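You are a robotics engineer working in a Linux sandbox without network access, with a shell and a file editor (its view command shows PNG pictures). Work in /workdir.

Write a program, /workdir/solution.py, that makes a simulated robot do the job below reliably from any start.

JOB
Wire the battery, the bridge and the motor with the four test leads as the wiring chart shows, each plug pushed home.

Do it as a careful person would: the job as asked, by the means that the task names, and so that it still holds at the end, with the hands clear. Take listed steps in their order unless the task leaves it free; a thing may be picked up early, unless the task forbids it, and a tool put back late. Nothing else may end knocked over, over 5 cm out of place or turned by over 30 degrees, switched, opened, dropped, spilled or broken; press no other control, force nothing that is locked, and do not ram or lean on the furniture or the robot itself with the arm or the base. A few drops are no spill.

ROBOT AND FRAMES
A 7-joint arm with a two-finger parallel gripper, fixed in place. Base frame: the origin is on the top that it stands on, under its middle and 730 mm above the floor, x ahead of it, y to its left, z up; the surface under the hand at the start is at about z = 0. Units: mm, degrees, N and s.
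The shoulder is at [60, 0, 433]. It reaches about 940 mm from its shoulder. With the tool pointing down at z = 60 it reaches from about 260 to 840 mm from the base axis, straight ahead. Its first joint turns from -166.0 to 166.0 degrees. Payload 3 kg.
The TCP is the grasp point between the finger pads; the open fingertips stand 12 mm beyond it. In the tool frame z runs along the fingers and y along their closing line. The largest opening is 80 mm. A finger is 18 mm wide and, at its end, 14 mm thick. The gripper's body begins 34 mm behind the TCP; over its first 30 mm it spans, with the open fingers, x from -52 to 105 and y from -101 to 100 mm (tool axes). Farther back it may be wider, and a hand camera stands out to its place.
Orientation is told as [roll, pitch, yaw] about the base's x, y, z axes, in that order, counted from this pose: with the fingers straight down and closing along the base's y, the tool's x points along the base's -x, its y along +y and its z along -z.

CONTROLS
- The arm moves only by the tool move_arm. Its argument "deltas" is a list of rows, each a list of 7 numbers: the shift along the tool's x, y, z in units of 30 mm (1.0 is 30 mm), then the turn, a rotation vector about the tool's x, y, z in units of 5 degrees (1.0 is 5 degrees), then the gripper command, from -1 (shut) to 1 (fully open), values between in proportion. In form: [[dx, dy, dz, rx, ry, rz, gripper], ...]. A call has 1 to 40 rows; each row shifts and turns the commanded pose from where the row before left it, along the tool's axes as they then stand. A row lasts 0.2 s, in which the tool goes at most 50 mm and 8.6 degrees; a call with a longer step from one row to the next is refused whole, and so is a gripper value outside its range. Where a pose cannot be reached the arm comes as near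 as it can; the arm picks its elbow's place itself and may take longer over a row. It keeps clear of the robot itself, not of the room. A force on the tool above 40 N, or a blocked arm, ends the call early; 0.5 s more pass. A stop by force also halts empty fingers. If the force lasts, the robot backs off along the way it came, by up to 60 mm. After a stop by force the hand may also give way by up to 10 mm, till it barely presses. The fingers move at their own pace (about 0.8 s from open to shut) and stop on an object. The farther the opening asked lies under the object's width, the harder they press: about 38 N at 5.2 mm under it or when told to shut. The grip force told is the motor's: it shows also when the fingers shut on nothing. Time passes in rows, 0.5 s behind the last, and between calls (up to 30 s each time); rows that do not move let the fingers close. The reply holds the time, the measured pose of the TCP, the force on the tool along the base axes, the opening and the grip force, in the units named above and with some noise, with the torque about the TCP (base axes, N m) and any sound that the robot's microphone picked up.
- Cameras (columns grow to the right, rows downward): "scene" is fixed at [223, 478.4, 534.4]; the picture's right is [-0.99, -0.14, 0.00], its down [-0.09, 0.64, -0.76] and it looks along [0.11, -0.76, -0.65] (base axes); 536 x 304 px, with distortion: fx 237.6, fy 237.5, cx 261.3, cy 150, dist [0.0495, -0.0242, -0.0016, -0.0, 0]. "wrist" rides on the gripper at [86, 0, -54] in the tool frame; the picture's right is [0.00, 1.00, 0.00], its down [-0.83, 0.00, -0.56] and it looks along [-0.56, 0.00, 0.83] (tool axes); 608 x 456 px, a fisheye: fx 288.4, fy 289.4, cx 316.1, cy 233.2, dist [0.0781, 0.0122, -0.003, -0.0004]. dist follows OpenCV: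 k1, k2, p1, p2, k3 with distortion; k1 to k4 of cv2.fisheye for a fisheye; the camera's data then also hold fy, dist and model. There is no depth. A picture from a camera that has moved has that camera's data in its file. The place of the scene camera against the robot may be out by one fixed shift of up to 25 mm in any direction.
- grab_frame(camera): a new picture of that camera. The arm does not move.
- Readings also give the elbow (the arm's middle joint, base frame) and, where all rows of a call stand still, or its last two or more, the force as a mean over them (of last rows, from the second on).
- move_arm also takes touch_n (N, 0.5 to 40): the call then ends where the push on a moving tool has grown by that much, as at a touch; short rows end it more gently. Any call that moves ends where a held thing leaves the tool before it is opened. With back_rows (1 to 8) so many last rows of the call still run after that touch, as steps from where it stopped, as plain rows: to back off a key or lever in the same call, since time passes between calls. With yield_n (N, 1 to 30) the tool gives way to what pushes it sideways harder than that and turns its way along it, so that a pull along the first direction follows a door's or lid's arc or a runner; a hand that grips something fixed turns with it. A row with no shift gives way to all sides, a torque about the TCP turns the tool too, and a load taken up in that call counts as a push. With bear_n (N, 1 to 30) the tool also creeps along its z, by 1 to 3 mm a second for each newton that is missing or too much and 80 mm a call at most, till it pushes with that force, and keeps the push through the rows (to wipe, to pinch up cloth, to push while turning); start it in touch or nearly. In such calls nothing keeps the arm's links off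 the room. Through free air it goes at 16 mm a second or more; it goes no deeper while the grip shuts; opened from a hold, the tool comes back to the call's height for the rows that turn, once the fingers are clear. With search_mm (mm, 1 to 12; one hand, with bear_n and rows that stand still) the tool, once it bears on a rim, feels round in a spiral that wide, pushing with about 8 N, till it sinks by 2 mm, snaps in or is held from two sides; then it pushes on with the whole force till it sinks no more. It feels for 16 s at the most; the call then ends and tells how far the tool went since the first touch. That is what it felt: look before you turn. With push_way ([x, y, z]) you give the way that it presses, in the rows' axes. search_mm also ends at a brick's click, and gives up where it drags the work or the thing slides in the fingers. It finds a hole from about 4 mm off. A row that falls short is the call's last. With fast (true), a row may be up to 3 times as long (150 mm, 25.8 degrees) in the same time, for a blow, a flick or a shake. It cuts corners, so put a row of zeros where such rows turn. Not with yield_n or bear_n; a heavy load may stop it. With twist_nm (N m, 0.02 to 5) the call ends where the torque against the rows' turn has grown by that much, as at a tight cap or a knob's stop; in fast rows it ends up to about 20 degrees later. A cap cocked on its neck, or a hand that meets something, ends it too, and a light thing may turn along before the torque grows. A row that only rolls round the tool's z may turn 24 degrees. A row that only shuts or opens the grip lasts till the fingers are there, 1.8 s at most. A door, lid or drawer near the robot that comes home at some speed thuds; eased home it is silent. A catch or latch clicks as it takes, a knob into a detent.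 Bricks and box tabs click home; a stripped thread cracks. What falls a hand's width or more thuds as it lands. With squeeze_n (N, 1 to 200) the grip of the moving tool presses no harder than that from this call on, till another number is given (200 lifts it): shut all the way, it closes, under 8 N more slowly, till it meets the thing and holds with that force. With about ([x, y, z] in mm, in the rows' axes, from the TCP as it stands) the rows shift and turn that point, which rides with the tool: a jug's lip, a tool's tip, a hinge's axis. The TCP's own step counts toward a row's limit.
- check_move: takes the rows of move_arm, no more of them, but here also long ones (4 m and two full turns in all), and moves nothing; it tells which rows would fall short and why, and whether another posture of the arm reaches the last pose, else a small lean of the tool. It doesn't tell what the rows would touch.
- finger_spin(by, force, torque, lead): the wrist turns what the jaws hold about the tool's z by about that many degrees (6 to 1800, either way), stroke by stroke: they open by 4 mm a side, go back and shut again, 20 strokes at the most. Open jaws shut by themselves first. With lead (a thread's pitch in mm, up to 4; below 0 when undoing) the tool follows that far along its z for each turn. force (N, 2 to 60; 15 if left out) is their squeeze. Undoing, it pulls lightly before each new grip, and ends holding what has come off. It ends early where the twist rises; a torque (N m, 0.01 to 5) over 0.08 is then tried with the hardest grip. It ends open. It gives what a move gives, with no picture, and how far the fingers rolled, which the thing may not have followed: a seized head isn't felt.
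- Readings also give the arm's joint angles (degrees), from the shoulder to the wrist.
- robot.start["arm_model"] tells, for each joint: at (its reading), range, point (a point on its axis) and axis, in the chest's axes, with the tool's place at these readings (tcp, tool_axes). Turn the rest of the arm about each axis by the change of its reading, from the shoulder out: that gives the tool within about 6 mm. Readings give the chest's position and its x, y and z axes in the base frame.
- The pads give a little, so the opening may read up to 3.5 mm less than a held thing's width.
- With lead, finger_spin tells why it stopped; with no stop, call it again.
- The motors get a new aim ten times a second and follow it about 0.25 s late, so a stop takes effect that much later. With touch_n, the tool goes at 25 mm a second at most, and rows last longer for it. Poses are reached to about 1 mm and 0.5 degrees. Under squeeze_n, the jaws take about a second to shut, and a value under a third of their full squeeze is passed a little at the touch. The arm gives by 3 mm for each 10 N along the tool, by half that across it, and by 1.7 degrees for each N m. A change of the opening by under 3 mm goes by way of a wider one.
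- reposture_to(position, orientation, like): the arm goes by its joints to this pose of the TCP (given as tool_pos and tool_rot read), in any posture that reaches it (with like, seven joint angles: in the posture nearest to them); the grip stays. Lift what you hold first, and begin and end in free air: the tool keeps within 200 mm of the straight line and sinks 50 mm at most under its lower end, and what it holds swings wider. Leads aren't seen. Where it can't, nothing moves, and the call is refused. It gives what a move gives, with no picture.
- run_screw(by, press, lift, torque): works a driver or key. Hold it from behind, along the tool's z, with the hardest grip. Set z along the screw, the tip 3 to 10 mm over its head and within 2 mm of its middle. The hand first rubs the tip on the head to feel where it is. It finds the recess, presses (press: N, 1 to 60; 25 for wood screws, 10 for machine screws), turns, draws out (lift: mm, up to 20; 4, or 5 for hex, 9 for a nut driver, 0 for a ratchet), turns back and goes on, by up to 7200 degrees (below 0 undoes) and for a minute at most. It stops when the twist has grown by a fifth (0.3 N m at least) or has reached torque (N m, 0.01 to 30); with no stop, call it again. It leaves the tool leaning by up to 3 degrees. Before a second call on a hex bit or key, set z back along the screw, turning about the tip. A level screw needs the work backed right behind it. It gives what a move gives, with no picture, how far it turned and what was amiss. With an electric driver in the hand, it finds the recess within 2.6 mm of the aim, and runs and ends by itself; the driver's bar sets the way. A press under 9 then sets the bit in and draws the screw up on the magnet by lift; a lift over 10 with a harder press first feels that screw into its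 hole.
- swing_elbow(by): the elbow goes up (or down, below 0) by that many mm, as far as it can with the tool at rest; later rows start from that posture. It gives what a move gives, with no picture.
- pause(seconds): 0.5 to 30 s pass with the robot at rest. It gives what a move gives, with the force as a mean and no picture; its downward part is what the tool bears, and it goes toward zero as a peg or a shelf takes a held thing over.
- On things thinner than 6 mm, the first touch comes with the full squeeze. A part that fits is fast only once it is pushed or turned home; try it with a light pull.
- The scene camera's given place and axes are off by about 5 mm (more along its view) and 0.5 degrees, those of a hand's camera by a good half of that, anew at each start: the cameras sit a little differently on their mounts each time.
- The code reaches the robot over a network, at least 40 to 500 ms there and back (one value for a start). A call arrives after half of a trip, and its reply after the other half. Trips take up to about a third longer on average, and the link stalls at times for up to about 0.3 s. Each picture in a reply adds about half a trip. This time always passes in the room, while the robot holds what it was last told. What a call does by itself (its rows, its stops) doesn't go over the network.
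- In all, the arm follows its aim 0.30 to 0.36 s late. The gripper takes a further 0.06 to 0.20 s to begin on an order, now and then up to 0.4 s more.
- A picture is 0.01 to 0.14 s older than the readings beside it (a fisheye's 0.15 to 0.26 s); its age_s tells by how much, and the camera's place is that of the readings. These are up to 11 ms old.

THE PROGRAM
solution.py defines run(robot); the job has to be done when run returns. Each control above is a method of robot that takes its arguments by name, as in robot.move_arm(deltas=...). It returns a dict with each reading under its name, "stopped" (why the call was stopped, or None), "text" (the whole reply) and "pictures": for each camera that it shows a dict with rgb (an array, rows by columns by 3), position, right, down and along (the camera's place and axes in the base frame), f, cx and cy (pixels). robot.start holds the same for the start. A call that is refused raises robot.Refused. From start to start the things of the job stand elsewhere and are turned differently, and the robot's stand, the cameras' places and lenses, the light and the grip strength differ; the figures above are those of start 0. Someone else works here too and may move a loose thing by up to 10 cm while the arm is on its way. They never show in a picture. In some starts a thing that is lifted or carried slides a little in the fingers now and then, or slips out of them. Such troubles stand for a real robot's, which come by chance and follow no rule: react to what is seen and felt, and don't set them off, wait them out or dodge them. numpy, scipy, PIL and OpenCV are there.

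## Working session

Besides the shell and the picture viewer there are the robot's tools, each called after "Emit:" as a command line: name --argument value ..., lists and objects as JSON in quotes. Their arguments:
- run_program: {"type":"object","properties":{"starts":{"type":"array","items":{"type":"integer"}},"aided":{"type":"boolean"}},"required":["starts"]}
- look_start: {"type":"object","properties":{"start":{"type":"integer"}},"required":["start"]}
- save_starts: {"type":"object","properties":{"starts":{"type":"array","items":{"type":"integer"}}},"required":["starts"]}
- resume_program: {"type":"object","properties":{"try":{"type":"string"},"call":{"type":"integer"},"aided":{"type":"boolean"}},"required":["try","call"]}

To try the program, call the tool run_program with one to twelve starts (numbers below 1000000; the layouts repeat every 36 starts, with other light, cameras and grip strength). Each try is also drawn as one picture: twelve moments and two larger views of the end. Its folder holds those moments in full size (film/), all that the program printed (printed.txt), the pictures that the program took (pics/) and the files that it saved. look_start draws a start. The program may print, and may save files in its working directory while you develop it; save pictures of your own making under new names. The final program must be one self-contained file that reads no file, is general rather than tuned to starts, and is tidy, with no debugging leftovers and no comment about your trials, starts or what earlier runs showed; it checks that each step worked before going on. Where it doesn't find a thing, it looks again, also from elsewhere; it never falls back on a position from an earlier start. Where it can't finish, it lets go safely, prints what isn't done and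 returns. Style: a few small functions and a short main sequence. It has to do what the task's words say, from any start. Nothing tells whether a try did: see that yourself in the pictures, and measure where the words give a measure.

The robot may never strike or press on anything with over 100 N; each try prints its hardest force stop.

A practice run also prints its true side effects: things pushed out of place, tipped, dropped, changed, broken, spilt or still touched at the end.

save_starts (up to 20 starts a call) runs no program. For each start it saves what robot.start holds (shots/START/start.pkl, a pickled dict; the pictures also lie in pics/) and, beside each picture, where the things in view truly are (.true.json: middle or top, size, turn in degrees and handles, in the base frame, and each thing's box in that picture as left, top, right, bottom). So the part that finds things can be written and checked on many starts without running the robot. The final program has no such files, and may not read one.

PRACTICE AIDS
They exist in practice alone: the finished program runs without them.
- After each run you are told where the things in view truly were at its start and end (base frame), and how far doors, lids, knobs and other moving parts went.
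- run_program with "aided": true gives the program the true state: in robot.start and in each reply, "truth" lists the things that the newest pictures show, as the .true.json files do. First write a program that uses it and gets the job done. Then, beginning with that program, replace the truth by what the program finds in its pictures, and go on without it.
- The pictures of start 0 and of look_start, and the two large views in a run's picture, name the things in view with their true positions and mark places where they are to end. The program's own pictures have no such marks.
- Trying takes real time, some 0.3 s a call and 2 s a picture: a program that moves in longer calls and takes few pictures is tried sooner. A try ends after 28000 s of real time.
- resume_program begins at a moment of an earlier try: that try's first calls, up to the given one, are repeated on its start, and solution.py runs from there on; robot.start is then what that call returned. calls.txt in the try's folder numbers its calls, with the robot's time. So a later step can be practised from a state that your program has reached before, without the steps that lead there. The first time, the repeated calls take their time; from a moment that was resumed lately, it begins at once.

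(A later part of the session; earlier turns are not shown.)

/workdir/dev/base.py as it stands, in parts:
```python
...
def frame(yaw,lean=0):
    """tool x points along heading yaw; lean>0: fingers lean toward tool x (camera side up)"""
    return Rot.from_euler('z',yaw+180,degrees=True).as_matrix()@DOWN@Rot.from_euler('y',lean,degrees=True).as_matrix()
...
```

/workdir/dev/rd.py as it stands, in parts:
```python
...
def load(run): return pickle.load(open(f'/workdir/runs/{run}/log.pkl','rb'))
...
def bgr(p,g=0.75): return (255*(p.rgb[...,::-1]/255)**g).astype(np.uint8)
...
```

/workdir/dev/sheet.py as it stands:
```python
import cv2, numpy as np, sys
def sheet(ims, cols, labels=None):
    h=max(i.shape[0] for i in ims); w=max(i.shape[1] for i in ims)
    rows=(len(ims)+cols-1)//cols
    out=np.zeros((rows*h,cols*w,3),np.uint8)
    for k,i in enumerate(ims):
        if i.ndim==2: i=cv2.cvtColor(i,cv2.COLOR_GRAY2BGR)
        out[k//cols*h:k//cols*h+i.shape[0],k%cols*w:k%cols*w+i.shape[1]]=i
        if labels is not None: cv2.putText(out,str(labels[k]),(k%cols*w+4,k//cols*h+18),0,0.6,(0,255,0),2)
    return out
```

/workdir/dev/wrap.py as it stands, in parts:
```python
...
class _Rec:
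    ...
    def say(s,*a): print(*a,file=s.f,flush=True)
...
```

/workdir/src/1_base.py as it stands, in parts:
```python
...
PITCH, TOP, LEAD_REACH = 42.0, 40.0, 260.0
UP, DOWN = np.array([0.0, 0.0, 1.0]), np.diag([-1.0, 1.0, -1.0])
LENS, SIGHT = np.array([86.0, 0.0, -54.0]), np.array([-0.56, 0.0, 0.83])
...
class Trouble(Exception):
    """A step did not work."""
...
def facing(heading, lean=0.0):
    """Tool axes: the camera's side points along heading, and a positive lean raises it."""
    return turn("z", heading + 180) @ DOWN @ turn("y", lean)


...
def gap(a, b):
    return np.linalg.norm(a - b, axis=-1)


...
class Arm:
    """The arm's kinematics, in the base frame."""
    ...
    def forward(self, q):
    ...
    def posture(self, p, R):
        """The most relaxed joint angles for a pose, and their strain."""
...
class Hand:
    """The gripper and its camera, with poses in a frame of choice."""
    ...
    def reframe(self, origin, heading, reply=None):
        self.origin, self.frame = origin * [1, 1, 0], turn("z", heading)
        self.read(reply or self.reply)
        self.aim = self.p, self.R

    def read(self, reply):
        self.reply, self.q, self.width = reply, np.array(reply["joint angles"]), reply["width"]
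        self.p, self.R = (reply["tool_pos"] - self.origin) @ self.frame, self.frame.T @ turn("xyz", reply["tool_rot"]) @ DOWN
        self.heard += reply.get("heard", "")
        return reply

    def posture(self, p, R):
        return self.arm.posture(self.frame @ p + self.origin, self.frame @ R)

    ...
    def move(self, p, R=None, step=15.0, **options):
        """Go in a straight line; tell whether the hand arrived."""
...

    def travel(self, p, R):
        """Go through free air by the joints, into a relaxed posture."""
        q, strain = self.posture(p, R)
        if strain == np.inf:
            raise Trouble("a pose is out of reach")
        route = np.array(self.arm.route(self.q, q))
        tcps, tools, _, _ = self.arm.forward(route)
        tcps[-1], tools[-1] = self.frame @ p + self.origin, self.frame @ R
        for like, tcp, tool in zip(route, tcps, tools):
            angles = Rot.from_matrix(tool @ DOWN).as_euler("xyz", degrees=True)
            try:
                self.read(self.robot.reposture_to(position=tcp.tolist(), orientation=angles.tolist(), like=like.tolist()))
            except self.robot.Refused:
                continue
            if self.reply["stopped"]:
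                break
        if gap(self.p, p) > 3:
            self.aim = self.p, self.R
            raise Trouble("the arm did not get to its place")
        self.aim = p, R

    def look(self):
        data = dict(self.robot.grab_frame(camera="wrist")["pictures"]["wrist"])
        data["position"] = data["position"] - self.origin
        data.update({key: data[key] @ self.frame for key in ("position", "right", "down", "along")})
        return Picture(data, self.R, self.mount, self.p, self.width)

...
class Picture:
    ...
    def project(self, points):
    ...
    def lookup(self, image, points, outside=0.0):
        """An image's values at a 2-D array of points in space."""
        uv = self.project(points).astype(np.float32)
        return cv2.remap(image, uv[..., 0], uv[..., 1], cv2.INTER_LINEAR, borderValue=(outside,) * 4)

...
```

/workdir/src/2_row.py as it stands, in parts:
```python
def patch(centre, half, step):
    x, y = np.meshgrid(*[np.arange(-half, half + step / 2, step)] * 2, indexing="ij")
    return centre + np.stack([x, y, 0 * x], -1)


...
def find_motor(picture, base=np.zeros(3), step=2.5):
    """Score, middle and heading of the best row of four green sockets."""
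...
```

View /workdir/dev/a.png

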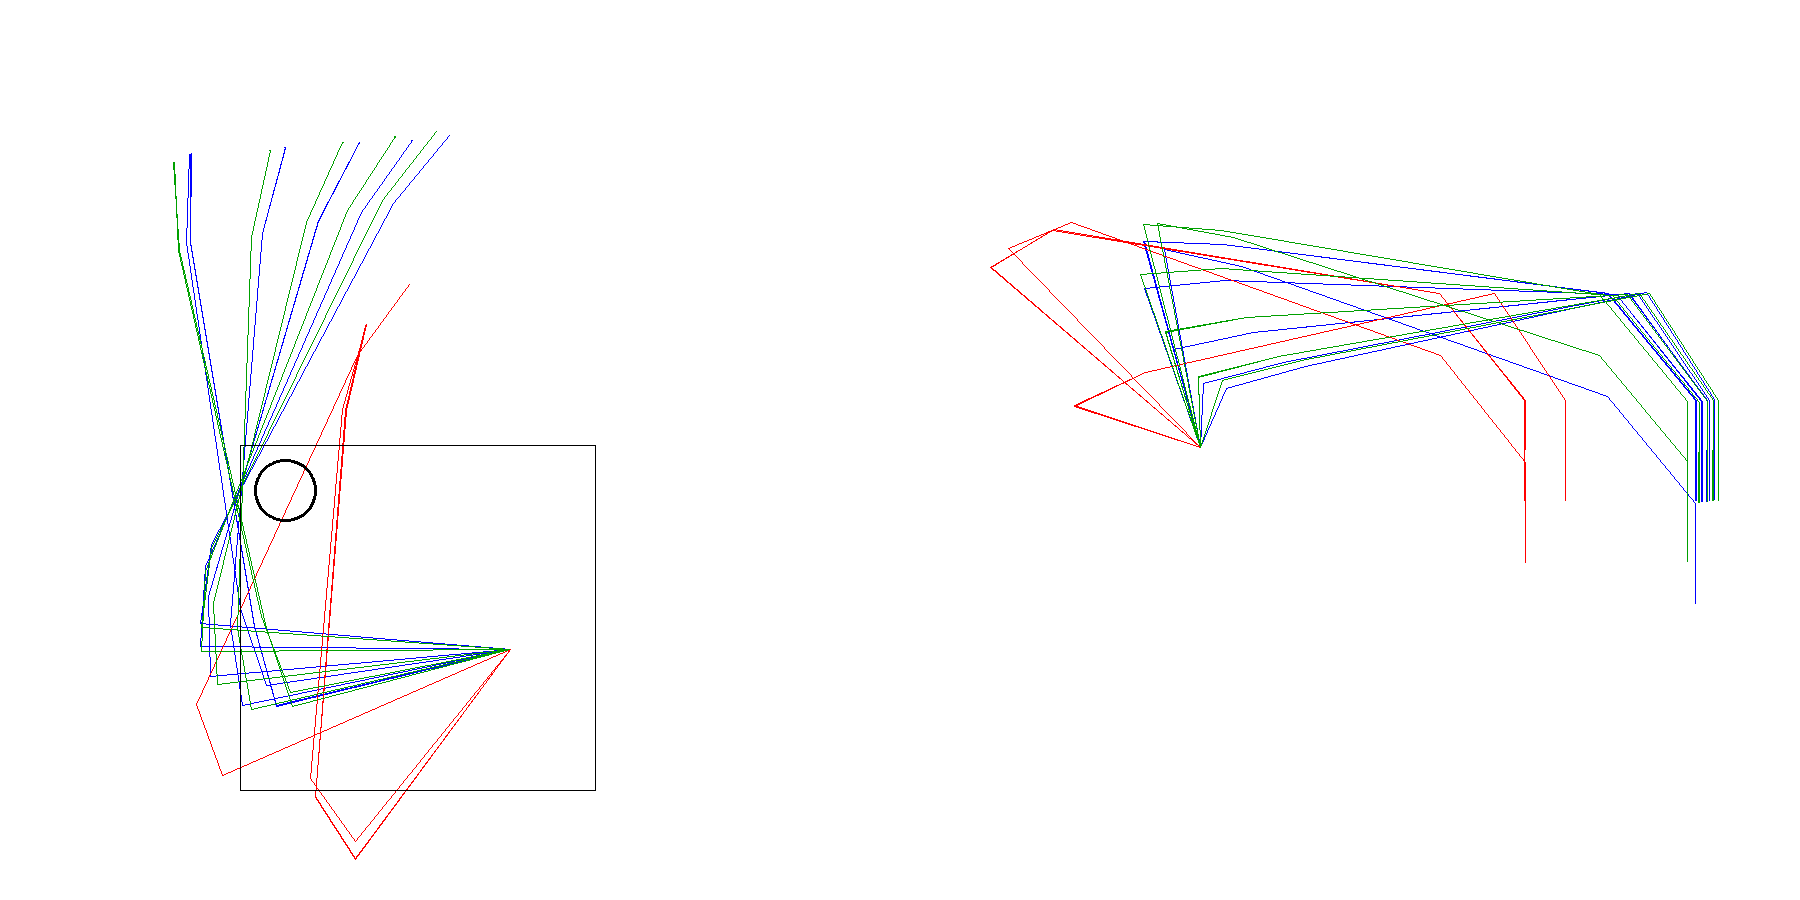

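View /workdir/dev/b.png

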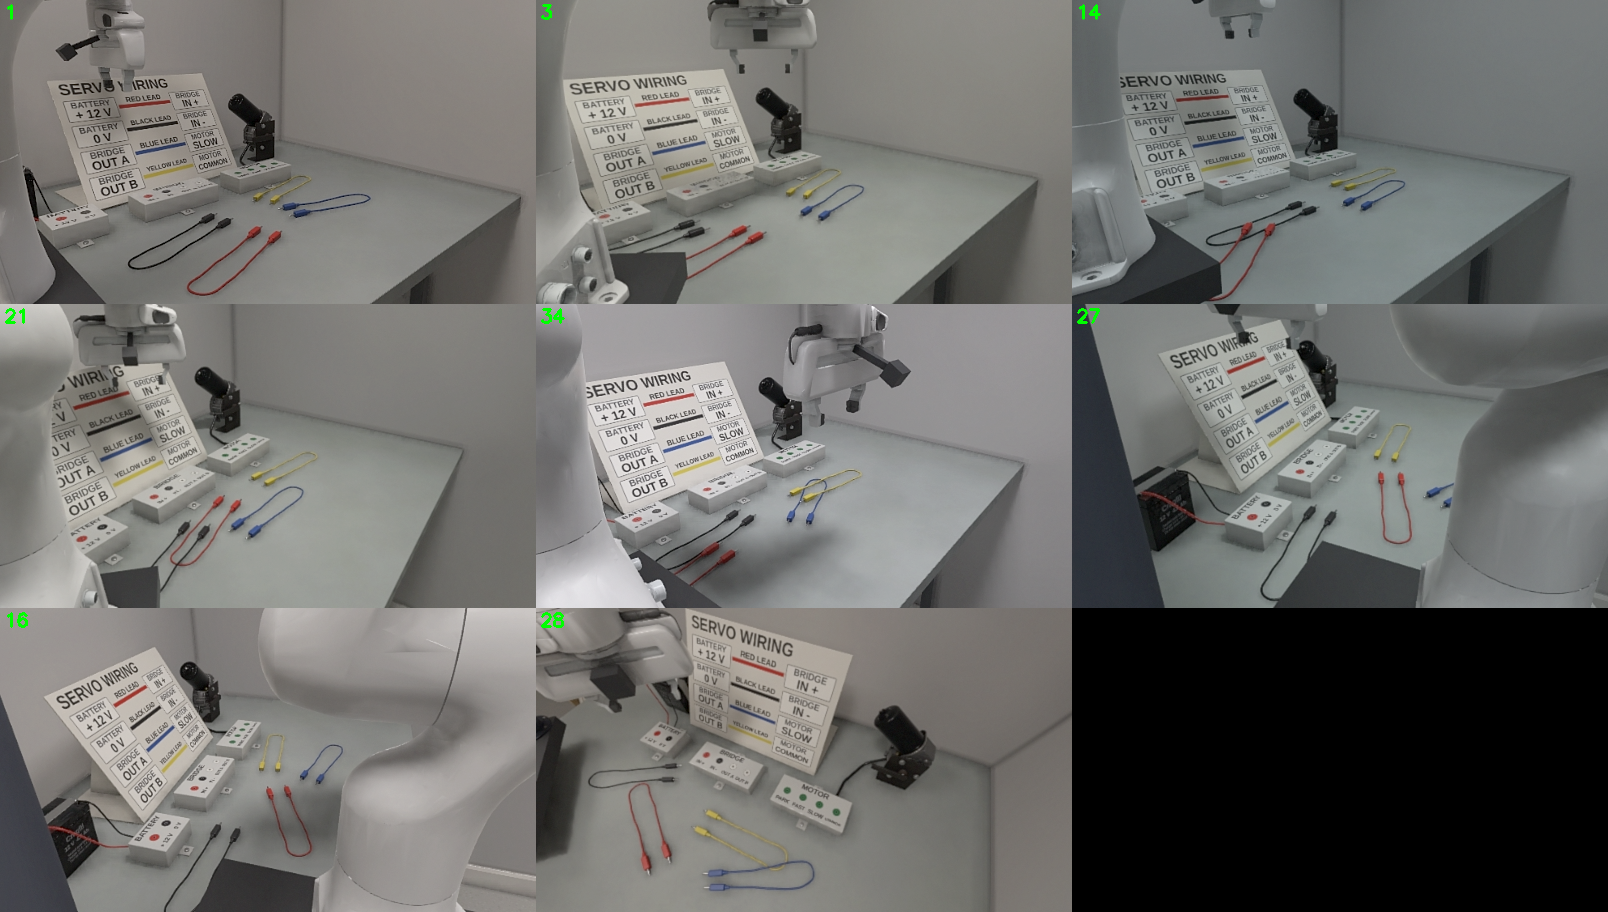

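```bash
cd /workdir/src; cat > x1.py <<'EOF'


def run(robot):
    hand = Hand(robot)
    if hand.q[1] > -40:
        for z, lean in ((600, 110), (800, 125)):
            try:
                hand.travel(np.array([380, -150, z]), facing(150, lean)); hand.look()
            except Trouble as t: say(t)
        return
    for z in (450, 600, 750, 850, 950):
        hand.move(np.array([-300, 330 if hand.p[0] < -200 else 300, z]) if z > 450 else hand.p * [1, 1, 0] + z * UP, step=40); say(hand.reply['elbow'])
        hand.read(robot.swing_elbow(by=300)); say(hand.reply['elbow']); hand.aim = hand.p, hand.R
        hand.look()
EOF
cat 1_base.py 2_row.py x1.py ../dev/wrap.py > ../solution.py
```

```text
(no output)
```

Emit:
run_program --starts '[7,2]' --aided true

```text
start 7: the program ran to its end; ended at 13 s after 15 calls; force stops 0; side effects: none; picture: runs/011_start7/film.png
truly, at the start (base frame, mm): red test lead middle [-23.0, 256.0, 3.0]; red test plug middle [81.0, 325.0, 6.0], turned -44.0 degrees; red test plug middle [49.0, 352.0, 6.0], turned -47.0 degrees; black test lead middle [30.0, 343.0, 2.0]; black test plug middle [106.0, 442.0, 6.0], turned -24.0 degrees; black test plug middle [65.0, 457.0, 6.0], turned -33.0 degrees; blue test lead middle [341.0, 665.0, 4.0]; blue test plug middle [339.0, 543.0, 6.0], turned 169.0 degrees; blue test plug middle [298.0, 550.0, 6.0], turned 169.0 degrees; yellow test lead middle [308.0, 607.0, 2.0]; yellow test plug middle [193.0, 564.0, 6.0], turned 101.0 degrees; yellow test plug middle [185.0, 606.0, 6.0], turned 101.0 degrees; wiring chart middle [-56.0, 759.0, 133.0], turned 45.0 degrees
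truly, at the end (base frame, mm): red test lead middle [-23.0, 256.0, 3.0]; red test plug middle [81.0, 325.0, 6.0], turned -44.0 degrees; red test plug middle [49.0, 352.0, 6.0], turned -47.0 degrees; black test lead middle [30.0, 343.0, 2.0]; black test plug middle [106.0, 442.0, 6.0], turned -24.0 degrees; blue test lead middle [341.0, 665.0, 4.0]; blue test plug middle [339.0, 543.0, 6.0], turned 169.0 degrees; blue test plug middle [298.0, 550.0, 6.0], turned 169.0 degrees; yellow test lead middle [308.0, 607.0, 2.0]; yellow test plug middle [193.0, 564.0, 6.0], turned 101.0 degrees; yellow test plug middle [185.0, 606.0, 6.0], turned 101.0 degrees

start 2: the program ran to its end; ended at 14 s after 9 calls; force stops 0; side effects: none; picture: runs/011_start2/film.png
truly, at the start (base frame, mm): red test lead middle [269.0, -238.0, 2.0]; red test plug middle [383.0, -282.0, 6.0], turned -102.0 degrees; red test plug middle [391.0, -241.0, 6.0], turned -102.0 degrees; black test lead middle [274.0, -19.0, 2.0]; black test plug middle [347.0, -118.0, 6.0], turned -134.0 degrees; black test plug middle [376.0, -88.0, 6.0], turned -134.0 degrees; blue test lead middle [469.0, -456.0, 2.0]; blue test plug middle [421.0, -344.0, 6.0], turned 13.0 degrees; blue test plug middle [462.0, -334.0, 6.0], turned 13.0 degrees; yellow test lead middle [538.0, -305.0, 2.0]; yellow test plug middle [441.0, -230.0, 6.0], turned 43.0 degrees; yellow test plug middle [471.0, -201.0, 6.0], turned 43.0 degrees; wiring chart middle [681.0, -33.0, 133.0], turned -48.0 degrees
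truly, at the end (base frame, mm): red test lead middle [269.0, -238.0, 2.0]; red test plug middle [383.0, -282.0, 6.0], turned -102.0 degrees; red test plug middle [391.0, -241.0, 6.0], turned -102.0 degrees; black test lead middle [274.0, -19.0, 2.0]; black test plug middle [347.0, -118.0, 6.0], turned -134.0 degrees; black test plug middle [376.0, -88.0, 6.0], turned -134.0 degrees; blue test lead middle [469.0, -456.0, 2.0]; blue test plug middle [421.0, -344.0, 6.0], turned 13.0 degrees; blue test plug middle [462.0, -334.0, 6.0], turned 13.0 degrees; yellow test lead middle [538.0, -305.0, 2.0]; yellow test plug middle [441.0, -230.0, 6.0], turned 43.0 degrees; yellow test plug middle [471.0, -201.0, 6.0], turned 43.0 degrees
```

```bash
cd /workdir; for r in runs/011*; do echo $r; cut -c1-260 $r/trace.txt; done; cd dev; python -c "
from rd import *
ims=[cv2.imread(f) for f in sorted(glob.glob('../runs/011*/pics/*wrist.png')) if '000' not in f]
cv2.imwrite('a.png',cv2.resize(sheet(ims,4),None,fx=.65,fy=.65))
"
```

```text
runs/011_start2
1 2.1 repo  [447.6,51.2,373.7] [-5.4,27.6,-20.7] F[-0.2,-0.1,0.4] w80.0/0 q[-3,-6,7,132,7,82,21]  
2 3.9 repo  [425.0,-16.3,448.4] [-16.0,55.5,-42.0] F[1.0,0.5,0.8] w80.0/0 q[-10,4,0,114,12,118,24]  
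3 6.1 repo  [380.2,-149.7,600.1] [179.8,70.2,149.9] F[-0.7,-0.3,-0.2] w80.0/0 q[-49,22,21,95,26,172,33]  
4 grab_frame {'camera': 'wrist'} taken
5 8.9 repo  [378.2,-167.1,632.5] [173.4,69.7,153.8] F[-0.1,-0.2,-0.4] w80.0/0 q[-15,21,-6,92,-34,177,-37]  
reposture_to REFUSED it found no way there; nothing moved
6 11.9 repo  [379.6,-157.2,748.5] [178.4,57.0,153.9] F[-0.1,-0.3,0.0] w80.0/0 q[41,23,-66,110,-99,169,-118]  
7 13.5 repo  [379.7,-150.3,800.0] [-180.0,55.0,150.0] F[-0.7,-0.6,0.1] w80.0/0 q[52,41,-91,110,-97,151,-130]  
8 grab_frame {'camera': 'wrist'} taken
real 16.180640697479248
runs/011_start7
1 1.5 move4  [-276.6,487.3,450.0] [0.1,0.1,0.1] F[0.9,-0.3,-0.1] w80.2/0 q[16,-47,87,104,48,83,94]  
[-185.4, 17.5, 652.0]
2 2.5 swin {'by': 300} [-276.7,487.3,449.7] [0.0,0.0,0.1] F[-0.3,-1.0,1.1] w80.2/0 q[16,-47,87,104,48,83,94]  {'out of reach, approached as far as the arm can': 'row 1'}
[-181.7, 16.7, 649.8]
3 grab_frame {'camera': 'wrist'} taken
4 4.5 move6  [-300.6,330.8,598.4] [0.2,0.1,0.1] F[-0.3,-0.4,0.0] w80.2/0 q[45,-48,60,105,42,100,104]  
[-138.9, -95.7, 672.7]
5 5.9 swin {'by': 300} [-300.4,331.3,598.1] [0.0,0.0,0.1] F[-0.1,0.5,-0.3] w80.2/0 q[62,-30,58,107,25,90,116]  {'out of reach, approached as far as the arm can': 'row 1'}
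[-59.9, -76.0, 727.2]
6 grab_frame {'camera': 'wrist'} taken
7 7.4 move4  [-298.0,330.4,751.1] [0.2,0.0,0.0] F[-0.3,-0.9,0.4] w80.2/0 q[32,-34,65,72,36,119,112]  
[-107.6, -13.9, 714.5]
8 8.5 swin {'by': 300} [-298.2,330.1,752.0] [0.1,0.1,0.1] F[0.6,-0.9,-0.6] w80.2/0 q[34,-32,67,72,33,118,114]  {'out of reach, approached as far as the arm can': 'row 1'}
[-96.5, -10.5, 717.9]
9 grab_frame {'camera': 'wrist'} taken
10 9.7 move3  [-298.9,328.2,809.9] [0.2,0.0,0.1] F[0.1,-0.2,-0.8] w80.2/0 q[9,-30,80,46,41,132,118]  {'out of reach, approached as far as the arm can': "row 2 (row 2: the arm would meet the robot's body; short by 8.0 mm and 0.0 degrees)"}
[-96.2, 57.5, 713.4]
11 10.6 swin {'by': 300} [-298.9,328.1,809.7] [0.0,0.0,0.1] F[0.0,0.0,-0.1] w80.2/0 q[8,-30,80,46,41,132,118]  {'out of reach, approached as far as the arm can': 'row 1'}
[-95.6, 58.8, 711.7]
12 grab_frame {'camera': 'wrist'} taken
13 11.6 move4  [-299.0,328.1,809.7] [0.1,0.0,0.1] F[0.6,-0.5,0.6] w80.2/0 q[8,-30,80,46,41,132,118]  {'out of reach, approached as far as the arm can': "row 1 (row 1: the arm would meet the robot's body; short by 35.0 mm and 0.0 degrees)"}
[-95.6, 58.8, 711.7]
14 12.6 swin {'by': 300} [-299.0,328.1,809.7] [0.1,0.0,0.1] F[-0.1,0.7,0.0] w80.2/0 q[8,-30,80,46,41,132,118]  {'out of reach, approached as far as the arm can': 'row 1'}
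[-95.6, 58.8, 711.7]
15 grab_frame {'camera': 'wrist'} taken
real 20.368305444717407
```

View /workdir/dev/a.png

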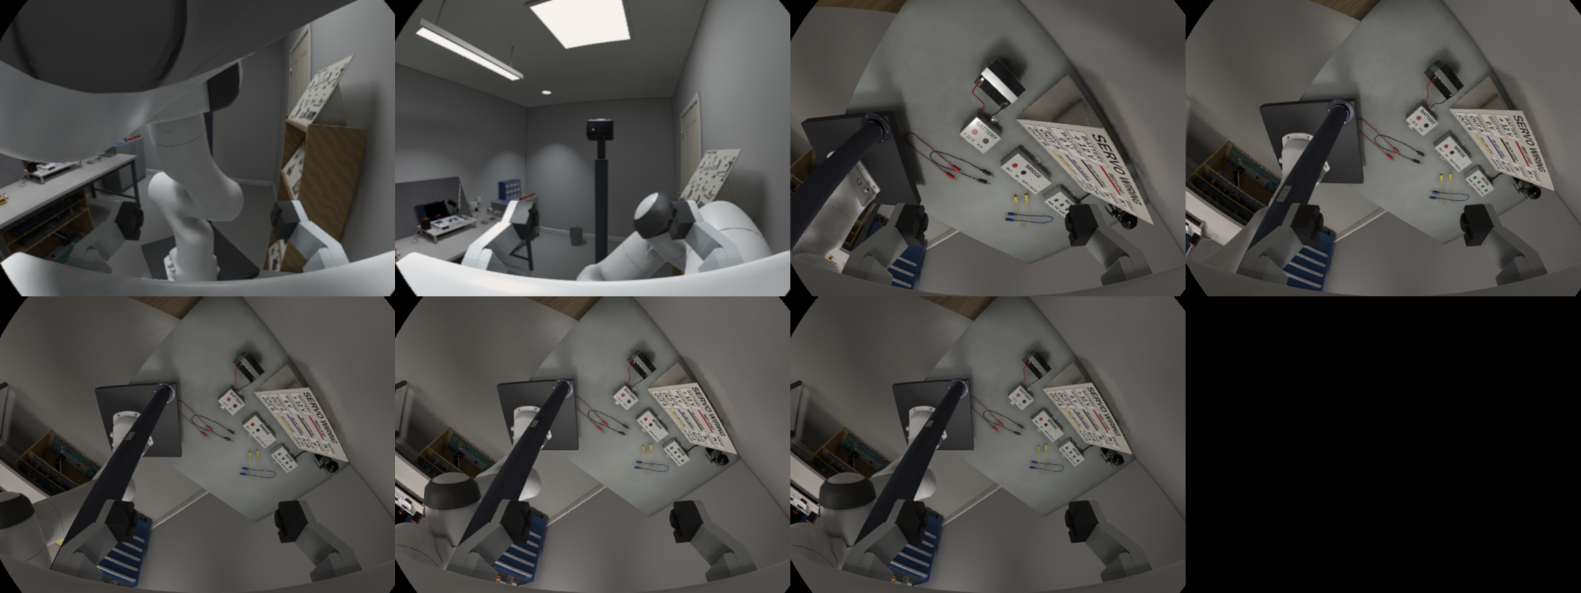

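```bash
cd /workdir/dev; python -c "
from rd import *
def ortho(d,z,c,half=350):
    p=Picture(d); pts=patch(np.array([*c,z]),half,1.5); im=p.lookup(p.rgb,pts)
    im=(255*(im[...,::-1]/255)**.5).astype(np.uint8).copy()
    for k in range(-300,301,100):
        u=int((k-c[0]+half)/1.5); v=int((k-c[1]+half)/1.5)
        cv2.line(im,(0,u),(999,u),(0,255,255) if k==0 else (0,120,0),1); cv2.line(im,(v,0),(v,999),(0,255,255) if k==0 else (0,120,0),1)
    return im
log=load('011_start7'); ims=[ortho(log[i][2]['pictures']['wrist'],100,(0,0)) for i in (0,6)]
for k in (35,0,17,28):
    st=pickle.load(open(f'/workdir/shots/{k}/start.pkl','rb')); ims.append(ortho(st['pictures']['scene' if k in (35,0) else 'wrist'],100,(0,0)))
cv2.imwrite('a.png',sheet(ims,3,['7','7','35','0','17','28']))
p=Picture(load('011_start2')[8][2]['pictures']['wrist']); print(p.position)
for z in range(800,1400,100): print(z,p.project(np.array([-165,160,z]))*.65)
"
```

```text
[ 461.  -196.9  839.8]
800 [204.29018849 164.52140743]
900 [204.30023096 138.4533082 ]
1000 [204.32125493 112.85820652]
1100 [204.35165116  88.40099164]
1200 [204.38910201  65.56118853]
1300 [204.43115726  44.60480278]
```

View /workdir/dev/a.png

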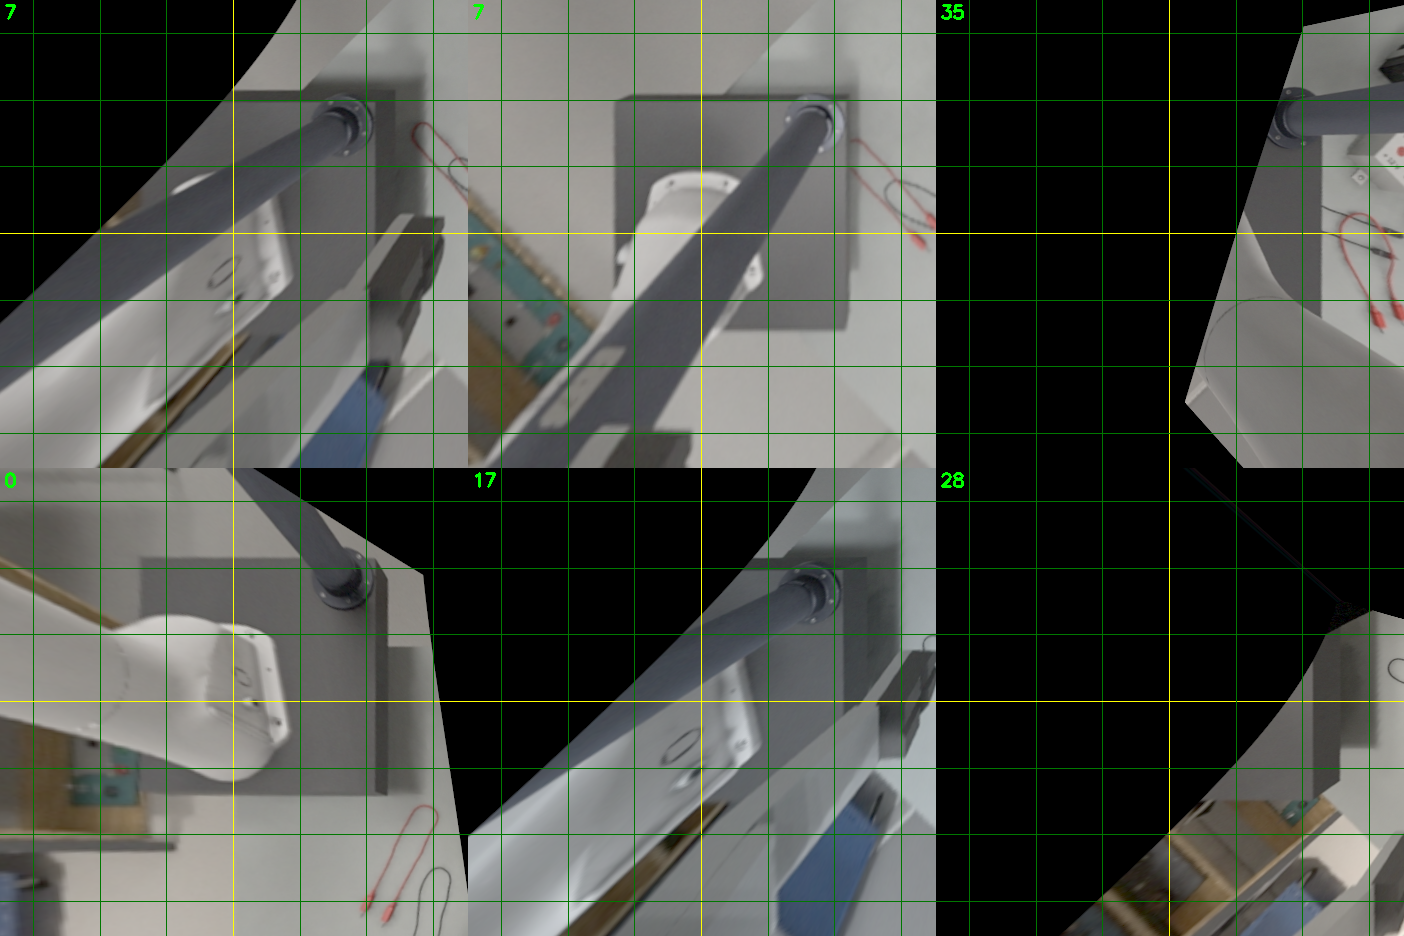

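```bash
cd /workdir/src; python - <<'EOF'
s=open('1_base.py').read()
a=s.index('    def travel(self'); b=s.index('    def look(self)')
s=s[:a]+'''    def swing(self, q, pose=None):
        """Go through free air to these joint angles, and there to this exact pose of the base frame."""
        route = np.array(self.arm.route(self.q, q))
        tcps, tools, _, _ = self.arm.forward(route)
        tcps[-1], tools[-1] = pose or (tcps[-1], tools[-1])
        for like, tcp, tool in zip(route, tcps, tools):
            angles = Rot.from_matrix(tool @ DOWN).as_euler("xyz", degrees=True)
            try:
                if self.read(self.robot.reposture_to(position=tcp.tolist(), orientation=angles.tolist(), like=like.tolist()))["stopped"]:
                    break
            except self.robot.Refused:
                continue
        self.aim = self.p, self.R

    def travel(self, p, R):
        """Go through free air to a pose, in a relaxed posture."""
        q, strain = self.posture(p, R)
        if strain < np.inf:
            self.swing(q, (self.frame @ p + self.origin, self.frame @ R))
        if gap(self.p, p) > 3 or np.abs(self.R - R).max() > 0.05:
            raise Trouble("the arm did not get to its place")
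        self.aim = p, R

'''+s[b:]
open('1_base.py','w').write(s)
EOF
cat > x1.py <<'EOF'


def run(robot):
    hand = Hand(robot)
    hand.move(hand.p * [1, 1, 0] + 450 * UP, step=25)
    hand.move(np.array([-290, 330, 600]), step=25)
    for q in W:
        hand.swing(np.array(q, float))
    hand.look()
    hand.reframe(*max((find_motor(Picture(data)) for data in hand.robot.start["pictures"].values()), key=lambda found: found[0])[1:])
    R = facing(-90, 15); p = np.array([-240, -60, TOP]) - R @ (LENS + SIGHT * 350)
    hand.travel(p, R)
W = [[70, -25, 85, 75, 20, 120, 90], [70, -15, 110, 25, 0, 150, 45], [70, -15, -40, 25, 0, 150, 0], [70, -15, -20, 120, 0, 75, 0]]
EOF
cat 1_base.py 2_row.py x1.py ../dev/wrap.py > ../solution.py; cd ../dev; python -c "
from rd import *
a=Arm(load('011_start7')[0][2])
W=np.array([[45,-48,60,105,42,100,104],[70, -25, 85, 75, 20, 120, 90], [70, -15, 110, 25, 0, 150, 45], [70, -15, -40, 25, 0, 150, 0], [70, -15, -20, 120, 0, 75, 0]],float)
for u,v in zip(W,W[1:]):
    r=np.array(a.route(u,v)); t,_,p,_=a.forward(r); print(np.c_[r,p[:,3],p[:,5],t].round())
"
```

```text
[[  66.  -37.   63.   95.   29.  112.   95.  -73. -118.  707. -344.  123.
   857. -364.  175.  639.]
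 [  70.  -25.   85.   75.   20.  120.   90.  -61.  -91.  722. -405.  -17.
   898. -429.   15.  676.]]
[[ 121.  -10.   60.   67.   -3.  128.   74.    5.  -48.  751. -296.  -93.
  1000. -344.  -52.  784.]
 [  70.  -15.  110.   25.    0.  150.   45.  -50.  -76.  731. -171. -168.
  1093. -259. -119.  892.]]
[[  64.  -18.   86.    8.    2.  170.   43.  -54.  -47.  735.  -86. -167.
  1108. -140.  -68.  914.]
 [  71.  -16.   47.    8.  -15.  177.   20.   -9.  -13.  752.  -32. -142.
  1122.  -22.  -17.  936.]
 [  74.  -12.   -8.    8.  -18.  171.   -8.   74.    9.  759.   40.  -97.
  1136.  120.    7.  952.]
 [  70.  -15.  -40.   25.    0.  150.    0.  102.  -38.  754.  144.  -89.
  1142.  252.    9.  971.]]
[[  64.  -36.  -21.   69.   -2.  130.   12.   32. -123.  734.  191.  -68.
  1089.  267.   54.  915.]
 [  65.  -41.  -19.   86.   -4.  120.   13.   21. -148.  721.  215.  -21.
  1038.  282.   98.  859.]
 [  69.  -43.  -19.  109.   -7.  103.   11.   27. -156.  718.  252.   81.
   937.  311.  188.  748.]
 [  70.  -15.  -20.  120.    0.   75.    0.   84.  -16.  758.  331.  288.
   733.  370.  366.  525.]]
```

```bash
cd /workdir/src; python - <<'EOF'
s=open('1_base.py').read()
s=s.replace('''    def swing(self, q, pose=None):
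        """Go through free air to these joint angles, and there to this exact pose of the base frame."""
        route = np.array(self.arm.route(self.q, q))
        tcps, tools, _, _ = self.arm.forward(route)
''','''    def swing(self, route, pose=None):
        """Go through free air by these joint angles, and end at this exact pose of the base frame."""
        tcps, tools, _, _ = self.arm.forward(route)
''').replace("self.swing(q, (self.frame","self.swing(np.array(self.arm.route(self.q, q)), (self.frame")
open('1_base.py','w').write(s)
s=open('x1.py').read()
s=s.replace("hand.swing(np.array(q, float))","hand.swing(np.linspace(hand.q, q, 3)[1:])")
s=s[:s.index('W = [')]+"W = [[70, -25, 85, 75, 20, 100, 90], [70, -15, 110, 25, 0, 40, 45], [70, -15, -40, 25, 0, 40, 0], [60, -15, -20, 125, 0, 70, 0]]\n"
open('x1.py','w').write(s)
EOF
cat 1_base.py 2_row.py x1.py ../dev/wrap.py > ../solution.py; cd ../dev; python -c "
from rd import *
a=Arm(load('011_start7')[0][2])
W=np.array([[45,-48,60,105,42,100,104],[70, -25, 85, 75, 20, 100, 90], [70, -15, 110, 25, 0, 40, 45], [70, -15, -40, 25, 0, 40, 0], [60, -15, -20, 125, 0, 70, 0]],float)
for u,v in zip(W,W[1:]):
    r=np.linspace(u,v,5)[1:]; t,_,p,_=a.forward(r); print(np.c_[r,p[:,3],p[:,5],t].round())
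"
```

```text
[[  51.  -42.   66.   98.   36.  100.  100. -117.  -99.  689. -336.  199.
   819. -371.  280.  612.]
 [  58.  -36.   72.   90.   31.  100.   97.  -97.  -99.  702. -382.  134.
   837. -431.  210.  631.]
 [  64.  -31.   79.   82.   26.  100.   94.  -78.  -97.  713. -406.   59.
   863. -476.  127.  660.]
 [  70.  -25.   85.   75.   20.  100.   90.  -61.  -91.  722. -405.  -17.
   898. -500.   37.  701.]]
[[  70.  -22.   91.   62.   15.   85.   79.  -60.  -87.  724. -379.  -79.
   953. -551.  -22.  820.]
 [  70.  -20.   98.   50.   10.   70.   68.  -57.  -83.  726. -329. -129.
  1007. -547.  -97.  963.]
 [  70.  -18.  104.   38.    5.   55.   56.  -54.  -79.  728. -258. -160.
  1055. -475. -167. 1112.]
 [  70.  -15.  110.   25.    0.   40.   45.  -50.  -76.  731. -171. -168.
  1093. -336. -207. 1241.]]
[[ 7.000e+01 -1.500e+01  7.200e+01  2.500e+01  0.000e+00  4.000e+01
   3.400e+01 -3.400e+01 -2.700e+01  7.450e+02 -1.380e+02 -6.800e+01
   1.121e+03 -2.720e+02 -1.900e+01  1.295e+03]
 [ 7.000e+01 -1.500e+01  3.500e+01  2.500e+01  0.000e+00  4.000e+01
   2.200e+01  1.000e+01  1.000e+00  7.560e+02 -4.800e+01 -1.000e+01
   1.144e+03 -1.030e+02  9.000e+01  1.338e+03]
 [ 7.000e+01 -1.500e+01 -2.000e+00  2.500e+01  0.000e+00  4.000e+01
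   1.100e+01  6.200e+01 -3.000e+00  7.590e+02  6.100e+01 -1.800e+01
   1.152e+03  1.020e+02  7.500e+01  1.352e+03]
 [ 7.000e+01 -1.500e+01 -4.000e+01  2.500e+01  0.000e+00  4.000e+01
   0.000e+00  1.020e+02 -3.800e+01  7.540e+02  1.440e+02 -8.900e+01
   1.142e+03  2.580e+02 -5.800e+01  1.333e+03]]
[[  68.  -15.  -35.   50.    0.   48.    0.   97.  -33.  756.  267.   16.
  1106.  442.  112. 1210.]
 [  65.  -15.  -30.   75.    0.   55.    0.   92.  -29.  757.  354.  120.
  1008.  535.  253.  993.]
 [  62.  -15.  -25.  100.    0.   62.    0.   86.  -25.  757.  390.  200.
   864.  525.  325.  733.]
 [  60.  -15.  -20.  125.    0.   70.    0.   81.  -20.  758.  372.  237.
   699.  424.  306.  491.]]
```

Emit:
run_program --starts '[7,22,35]' --aided true

```text
start 7: the program ran to its end; ended at 23 s after 12 calls; force stops 2, the hardest at 40 N; side effects: none; picture: runs/012_start7/film.png
truly, at the start (base frame, mm): red test lead middle [-23.0, 256.0, 3.0]; red test plug middle [81.0, 325.0, 6.0], turned -44.0 degrees; red test plug middle [49.0, 352.0, 6.0], turned -47.0 degrees; black test lead middle [30.0, 343.0, 2.0]; black test plug middle [106.0, 442.0, 6.0], turned -24.0 degrees; black test plug middle [65.0, 457.0, 6.0], turned -33.0 degrees; blue test lead middle [341.0, 665.0, 4.0]; blue test plug middle [339.0, 543.0, 6.0], turned 169.0 degrees; blue test plug middle [298.0, 550.0, 6.0], turned 169.0 degrees; yellow test lead middle [308.0, 607.0, 2.0]; yellow test plug middle [193.0, 564.0, 6.0], turned 101.0 degrees; yellow test plug middle [185.0, 606.0, 6.0], turned 101.0 degrees; wiring chart middle [-56.0, 759.0, 133.0], turned 45.0 degrees
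truly, at the end (base frame, mm): red test lead middle [-23.0, 256.0, 3.0]; red test plug middle [81.0, 325.0, 6.0], turned -44.0 degrees; red test plug middle [49.0, 352.0, 6.0], turned -47.0 degrees; black test lead middle [30.0, 343.0, 2.0]; black test plug middle [106.0, 442.0, 6.0], turned -24.0 degrees; black test plug middle [65.0, 457.0, 6.0], turned -33.0 degrees; blue test lead middle [341.0, 665.0, 4.0]; blue test plug middle [339.0, 543.0, 6.0], turned 169.0 degrees; blue test plug middle [298.0, 550.0, 6.0], turned 169.0 degrees; yellow test lead middle [308.0, 607.0, 2.0]; yellow test plug middle [193.0, 564.0, 6.0], turned 101.0 degrees; yellow test plug middle [185.0, 606.0, 6.0], turned 101.0 degrees; wiring chart middle [-56.0, 759.0, 133.0], turned 45.0 degrees

start 22: the program ran to its end; ended at 23 s after 12 calls; force stops 2, the hardest at 40 N; side effects: none; picture: runs/012_start22/film.png
truly, at the start (base frame, mm): red test lead middle [151.0, 347.0, 2.0]; red test plug middle [239.0, 434.0, 6.0], turned -35.0 degrees; red test plug middle [204.0, 458.0, 6.0], turned -35.0 degrees; black test lead middle [13.0, 427.0, 2.0]; black test plug middle [120.0, 463.0, 6.0], turned -77.0 degrees; black test plug middle [111.0, 504.0, 6.0], turned -77.0 degrees; blue test lead middle [385.0, 582.0, 2.0]; blue test plug middle [287.0, 509.0, 6.0], turned 117.0 degrees; blue test plug middle [268.0, 547.0, 6.0], turned 117.0 degrees; yellow test lead middle [303.0, 645.0, 2.0]; yellow test plug middle [195.0, 588.0, 6.0], turned 108.0 degrees; yellow test plug middle [182.0, 628.0, 6.0], turned 108.0 degrees; wiring chart middle [-30.0, 783.0, 133.0], turned 45.0 degrees
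truly, at the end (base frame, mm): red test lead middle [151.0, 347.0, 2.0]; red test plug middle [239.0, 434.0, 6.0], turned -35.0 degrees; red test plug middle [204.0, 458.0, 6.0], turned -35.0 degrees; black test lead middle [13.0, 427.0, 2.0]; black test plug middle [120.0, 463.0, 6.0], turned -77.0 degrees; black test plug middle [111.0, 504.0, 6.0], turned -77.0 degrees; blue test lead middle [385.0, 582.0, 2.0]; blue test plug middle [287.0, 509.0, 6.0], turned 117.0 degrees; blue test plug middle [268.0, 547.0, 6.0], turned 117.0 degrees; yellow test lead middle [303.0, 645.0, 2.0]; yellow test plug middle [195.0, 588.0, 6.0], turned 108.0 degrees; yellow test plug middle [182.0, 628.0, 6.0], turned 108.0 degrees; wiring chart middle [-30.0, 783.0, 133.0], turned 45.0 degrees

start 35: the program crashed; ended at 14 s after 12 calls; force stops 3, the hardest at 44 N; side effects: none; picture: runs/012_start35/film.png
truly, at the start (base frame, mm): red test lead middle [81.0, 417.0, 7.0]; red test plug middle [200.0, 437.0, 6.0], turned -71.0 degrees; red test plug middle [187.0, 477.0, 6.0], turned -71.0 degrees; black test lead middle [16.0, 344.0, 2.0]; black test plug middle [79.0, 450.0, 6.0], turned -20.0 degrees; black test plug middle [39.0, 465.0, 6.0], turned -20.0 degrees; blue test lead middle [365.0, 649.0, 2.0]; blue test plug middle [331.0, 532.0, 6.0], turned 154.0 degrees; blue test plug middle [294.0, 550.0, 6.0], turned 154.0 degrees; yellow test lead middle [256.0, 701.0, 2.0]; yellow test plug middle [196.0, 610.0, 6.0], turned 159.0 degrees; yellow test plug middle [156.0, 625.0, 6.0], turned 159.0 degrees
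truly, at the end (base frame, mm): red test lead middle [81.0, 417.0, 7.0]; red test plug middle [200.0, 437.0, 6.0], turned -71.0 degrees; red test plug middle [187.0, 477.0, 6.0], turned -71.0 degrees; black test lead middle [16.0, 344.0, 2.0]; black test plug middle [79.0, 450.0, 6.0], turned -20.0 degrees; black test plug middle [39.0, 465.0, 6.0], turned -20.0 degrees; blue test lead middle [365.0, 649.0, 2.0]; blue test plug middle [331.0, 532.0, 6.0], turned 154.0 degrees; blue test plug middle [294.0, 550.0, 6.0], turned 154.0 degrees; yellow test lead middle [256.0, 701.0, 2.0]; yellow test plug middle [196.0, 610.0, 6.0], turned 159.0 degrees; yellow test plug middle [156.0, 625.0, 6.0], turned 159.0 degrees
Traceback (most recent call last):
  File "solution.py", line 387, in run
    try: _run(r)
         ~~~~^^^
  File "solution.py", line 364, in run
    hand.travel(p, R)
    ~~~~~~~~~~~^^^^^^
  File "solution.py", line 185, in travel
    raise Trouble("the arm did not get to its place")
<run_path>.Trouble: the arm did not get to its place
```

```bash
cd /workdir; for r in runs/012*; do echo $r; cut -c1-260 $r/trace.txt; done
```

```text
runs/012_start22
1 2.1 move7  [-253.6,498.9,449.9] [0.1,0.0,0.0] F[-0.1,0.0,0.3] w79.9/0 q[14,-50,85,104,50,84,90]  
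2 4.8 move10  [-290.6,329.8,599.8] [0.1,0.0,0.0] F[-0.4,0.3,-0.1] w79.9/0 q[43,-52,59,106,44,103,101]  
3 6.3 repo  [-426.0,210.6,626.7] [-0.4,-5.1,35.6] F[0.5,-0.6,-0.1] w79.9/0 q[56,-39,72,90,32,102,95]  
4 7.4 repo  [-440.8,187.5,635.3] [0.0,-5.4,40.5] F[0.7,0.6,0.5] w79.9/0 q[58,-37,74,88,30,102,95] the force on the tool passed its limit at 40 N (the readings are from  
5 8.4 repo  [-444.1,189.9,639.6] [1.2,-4.7,40.5] F[0.4,0.0,-0.4] w79.9/0 q[58,-36,74,88,30,101,95] the force on the tool passed its limit at 40 N (the readings are from  
reposture_to REFUSED it found no way there; nothing moved
6 12.5 repo  [258.0,-57.9,1333.1] [164.0,-52.4,-136.2] F[0.4,-0.2,-0.6] w79.9/0 q[66,-16,-36,28,-1,39,0]  
7 14.8 repo  [532.3,254.1,989.1] [15.9,-62.2,21.7] F[-0.4,0.9,-0.7] w79.9/0 q[61,-15,-26,77,1,54,0]  
8 17.0 repo  [424.7,306.1,491.5] [5.0,0.8,40.5] F[-0.1,0.0,0.7] w79.9/0 q[59,-15,-19,125,0,70,0]  
9 grab_frame {'camera': 'wrist'} taken
10 20.2 repo  [283.4,429.1,394.8] [-3.5,7.0,86.3] F[-0.8,0.8,-0.5] w79.9/0 q[70,-6,-6,130,-7,61,-18]  
11 22.7 repo  [140.0,554.1,297.1] [0.1,15.0,135.1] F[0.2,-0.9,-0.6] w79.9/0 q[82,16,2,116,-14,58,-41]  
real 21.90869975090027
runs/012_start35
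1 2.1 move6  [-82.9,325.0,449.5] [0.1,0.0,0.0] F[-0.4,0.2,-0.2] w79.9/0 q[50,-60,50,146,42,84,76]  
2 3.5 move11  [-104.4,325.1,464.6] [0.0,0.0,0.0] F[-0.4,0.8,-0.5] w79.9/0 q[51,-60,50,143,42,86,78]  {'out of reach, approached as far as the arm can': "row 2 (row 2: the arm would meet the robot's body; short by 20.0 mm and 0.0 degrees)"}
3 5.8 repo  [-343.2,264.5,534.0] [-5.7,-7.5,33.6] F[4.4,3.1,-3.0] w79.9/0 q[59,-42,68,110,30,94,86] the force on the tool passed its limit at 44 N (the readings are from  
4 7.2 repo  [-345.3,269.3,535.5] [-4.8,-8.1,35.4] F[4.8,2.5,-2.2] w79.9/0 q[59,-41,68,110,29,92,84] the force on the tool passed its limit at 42 N (the readings are from  
5 8.6 repo  [-345.4,270.6,551.5] [-4.9,-8.2,38.0] F[4.7,3.2,-0.6] w79.9/0 q[60,-40,67,108,27,94,83] the force on the tool passed its limit at 40 N (the readings are from  
reposture_to REFUSED it found no way there; nothing moved
reposture_to REFUSED it found no way there; nothing moved
6 grab_frame {'camera': 'wrist'} taken
7 12.6 repo  [-228.9,333.6,488.1] [-0.7,-3.8,58.9] F[-0.5,-0.1,0.2] w79.9/0 q[72,-36,51,131,24,73,51]  
reposture_to REFUSED it found no way there; nothing moved
reposture_to REFUSED it found no way there; nothing moved
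reposture_to REFUSED it found no way there; nothing moved
real 25.076006650924683
runs/012_start7
1 1.9 move6  [-276.3,486.9,449.4] [0.1,0.0,0.1] F[0.9,-0.2,-0.1] w80.2/0 q[16,-47,87,104,48,83,94]  
2 4.4 move9  [-289.9,330.8,597.8] [0.2,0.0,0.1] F[-0.1,-0.4,0.0] w80.2/0 q[46,-49,59,106,41,101,102]  
3 5.9 repo  [-427.4,210.5,627.2] [0.4,-4.9,35.9] F[-0.3,-0.3,-0.1] w80.2/0 q[58,-37,72,91,31,100,96]  
4 7.0 repo  [-441.6,187.5,635.9] [0.2,-5.1,40.5] F[0.0,0.0,0.0] w80.2/0 q[59,-36,74,88,30,101,96] the force on the tool passed its limit at 40 N (the readings are from  
5 8.0 repo  [-443.4,191.1,640.0] [1.7,-4.8,41.3] F[-0.2,-0.2,-0.3] w80.2/0 q[59,-35,74,88,29,100,95] the force on the tool passed its limit at 40 N (the readings are from  
6 11.2 repo  [-17.3,316.1,1157.8] [72.7,-40.6,14.0] F[-0.5,0.5,1.2] w80.2/0 q[63,-25,17,56,16,70,47]  
7 13.8 repo  [257.6,-58.0,1333.0] [163.9,-52.5,-136.0] F[-0.3,0.2,-0.5] w80.2/0 q[65,-14,-40,26,6,40,-1]  
8 16.1 repo  [543.8,241.0,988.2] [19.9,-61.3,17.5] F[-0.8,0.2,0.9] w80.2/0 q[62,-15,-30,76,3,55,-1]  
9 18.3 repo  [424.2,306.3,490.8] [5.1,0.6,40.7] F[0.0,0.1,0.2] w80.2/0 q[58,-15,-18,125,0,70,0]  
10 grab_frame {'camera': 'wrist'} taken
11 20.4 repo  [265.5,420.1,393.5] [-3.1,7.4,86.5] F[0.0,0.7,0.0] w80.2/0 q[70,-8,-4,132,-7,62,-17]  
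12 22.8 repo  [108.2,533.8,296.8] [0.0,14.9,135.0] F[-0.3,-0.4,1.0] w80.2/0 q[84,13,4,121,-14,57,-38]  
real 22.069700002670288
```

```bash
cd /workdir/dev; python -c "
from rd import *
ims=[]
for run,i in (('012_start35',6),('012_start7',10),('011_start7',6),('011_start7',12)):
    d=load(run)[i][2]['pictures']['wrist']; p=Picture(d); im=bgr(p,.6).copy(); print(p.position)
    for P in ((-440,188,635),(-440,188,300),(-440,188,0),(-343,265,0),(0,0,100)):
        u=p.project(np.array(P,float)); cv2.circle(im,tuple(int(v) for v in u),4,(0,0,255),-1)
    ims.append(im)
cv2.imwrite('a.png',sheet(ims,2))
"
```

```text
[-421.5  216.6  593.2]
[362.1 246.8 546.5]
[-386.7  331.   652.6]
[-385.2  327.9  864.4]
```

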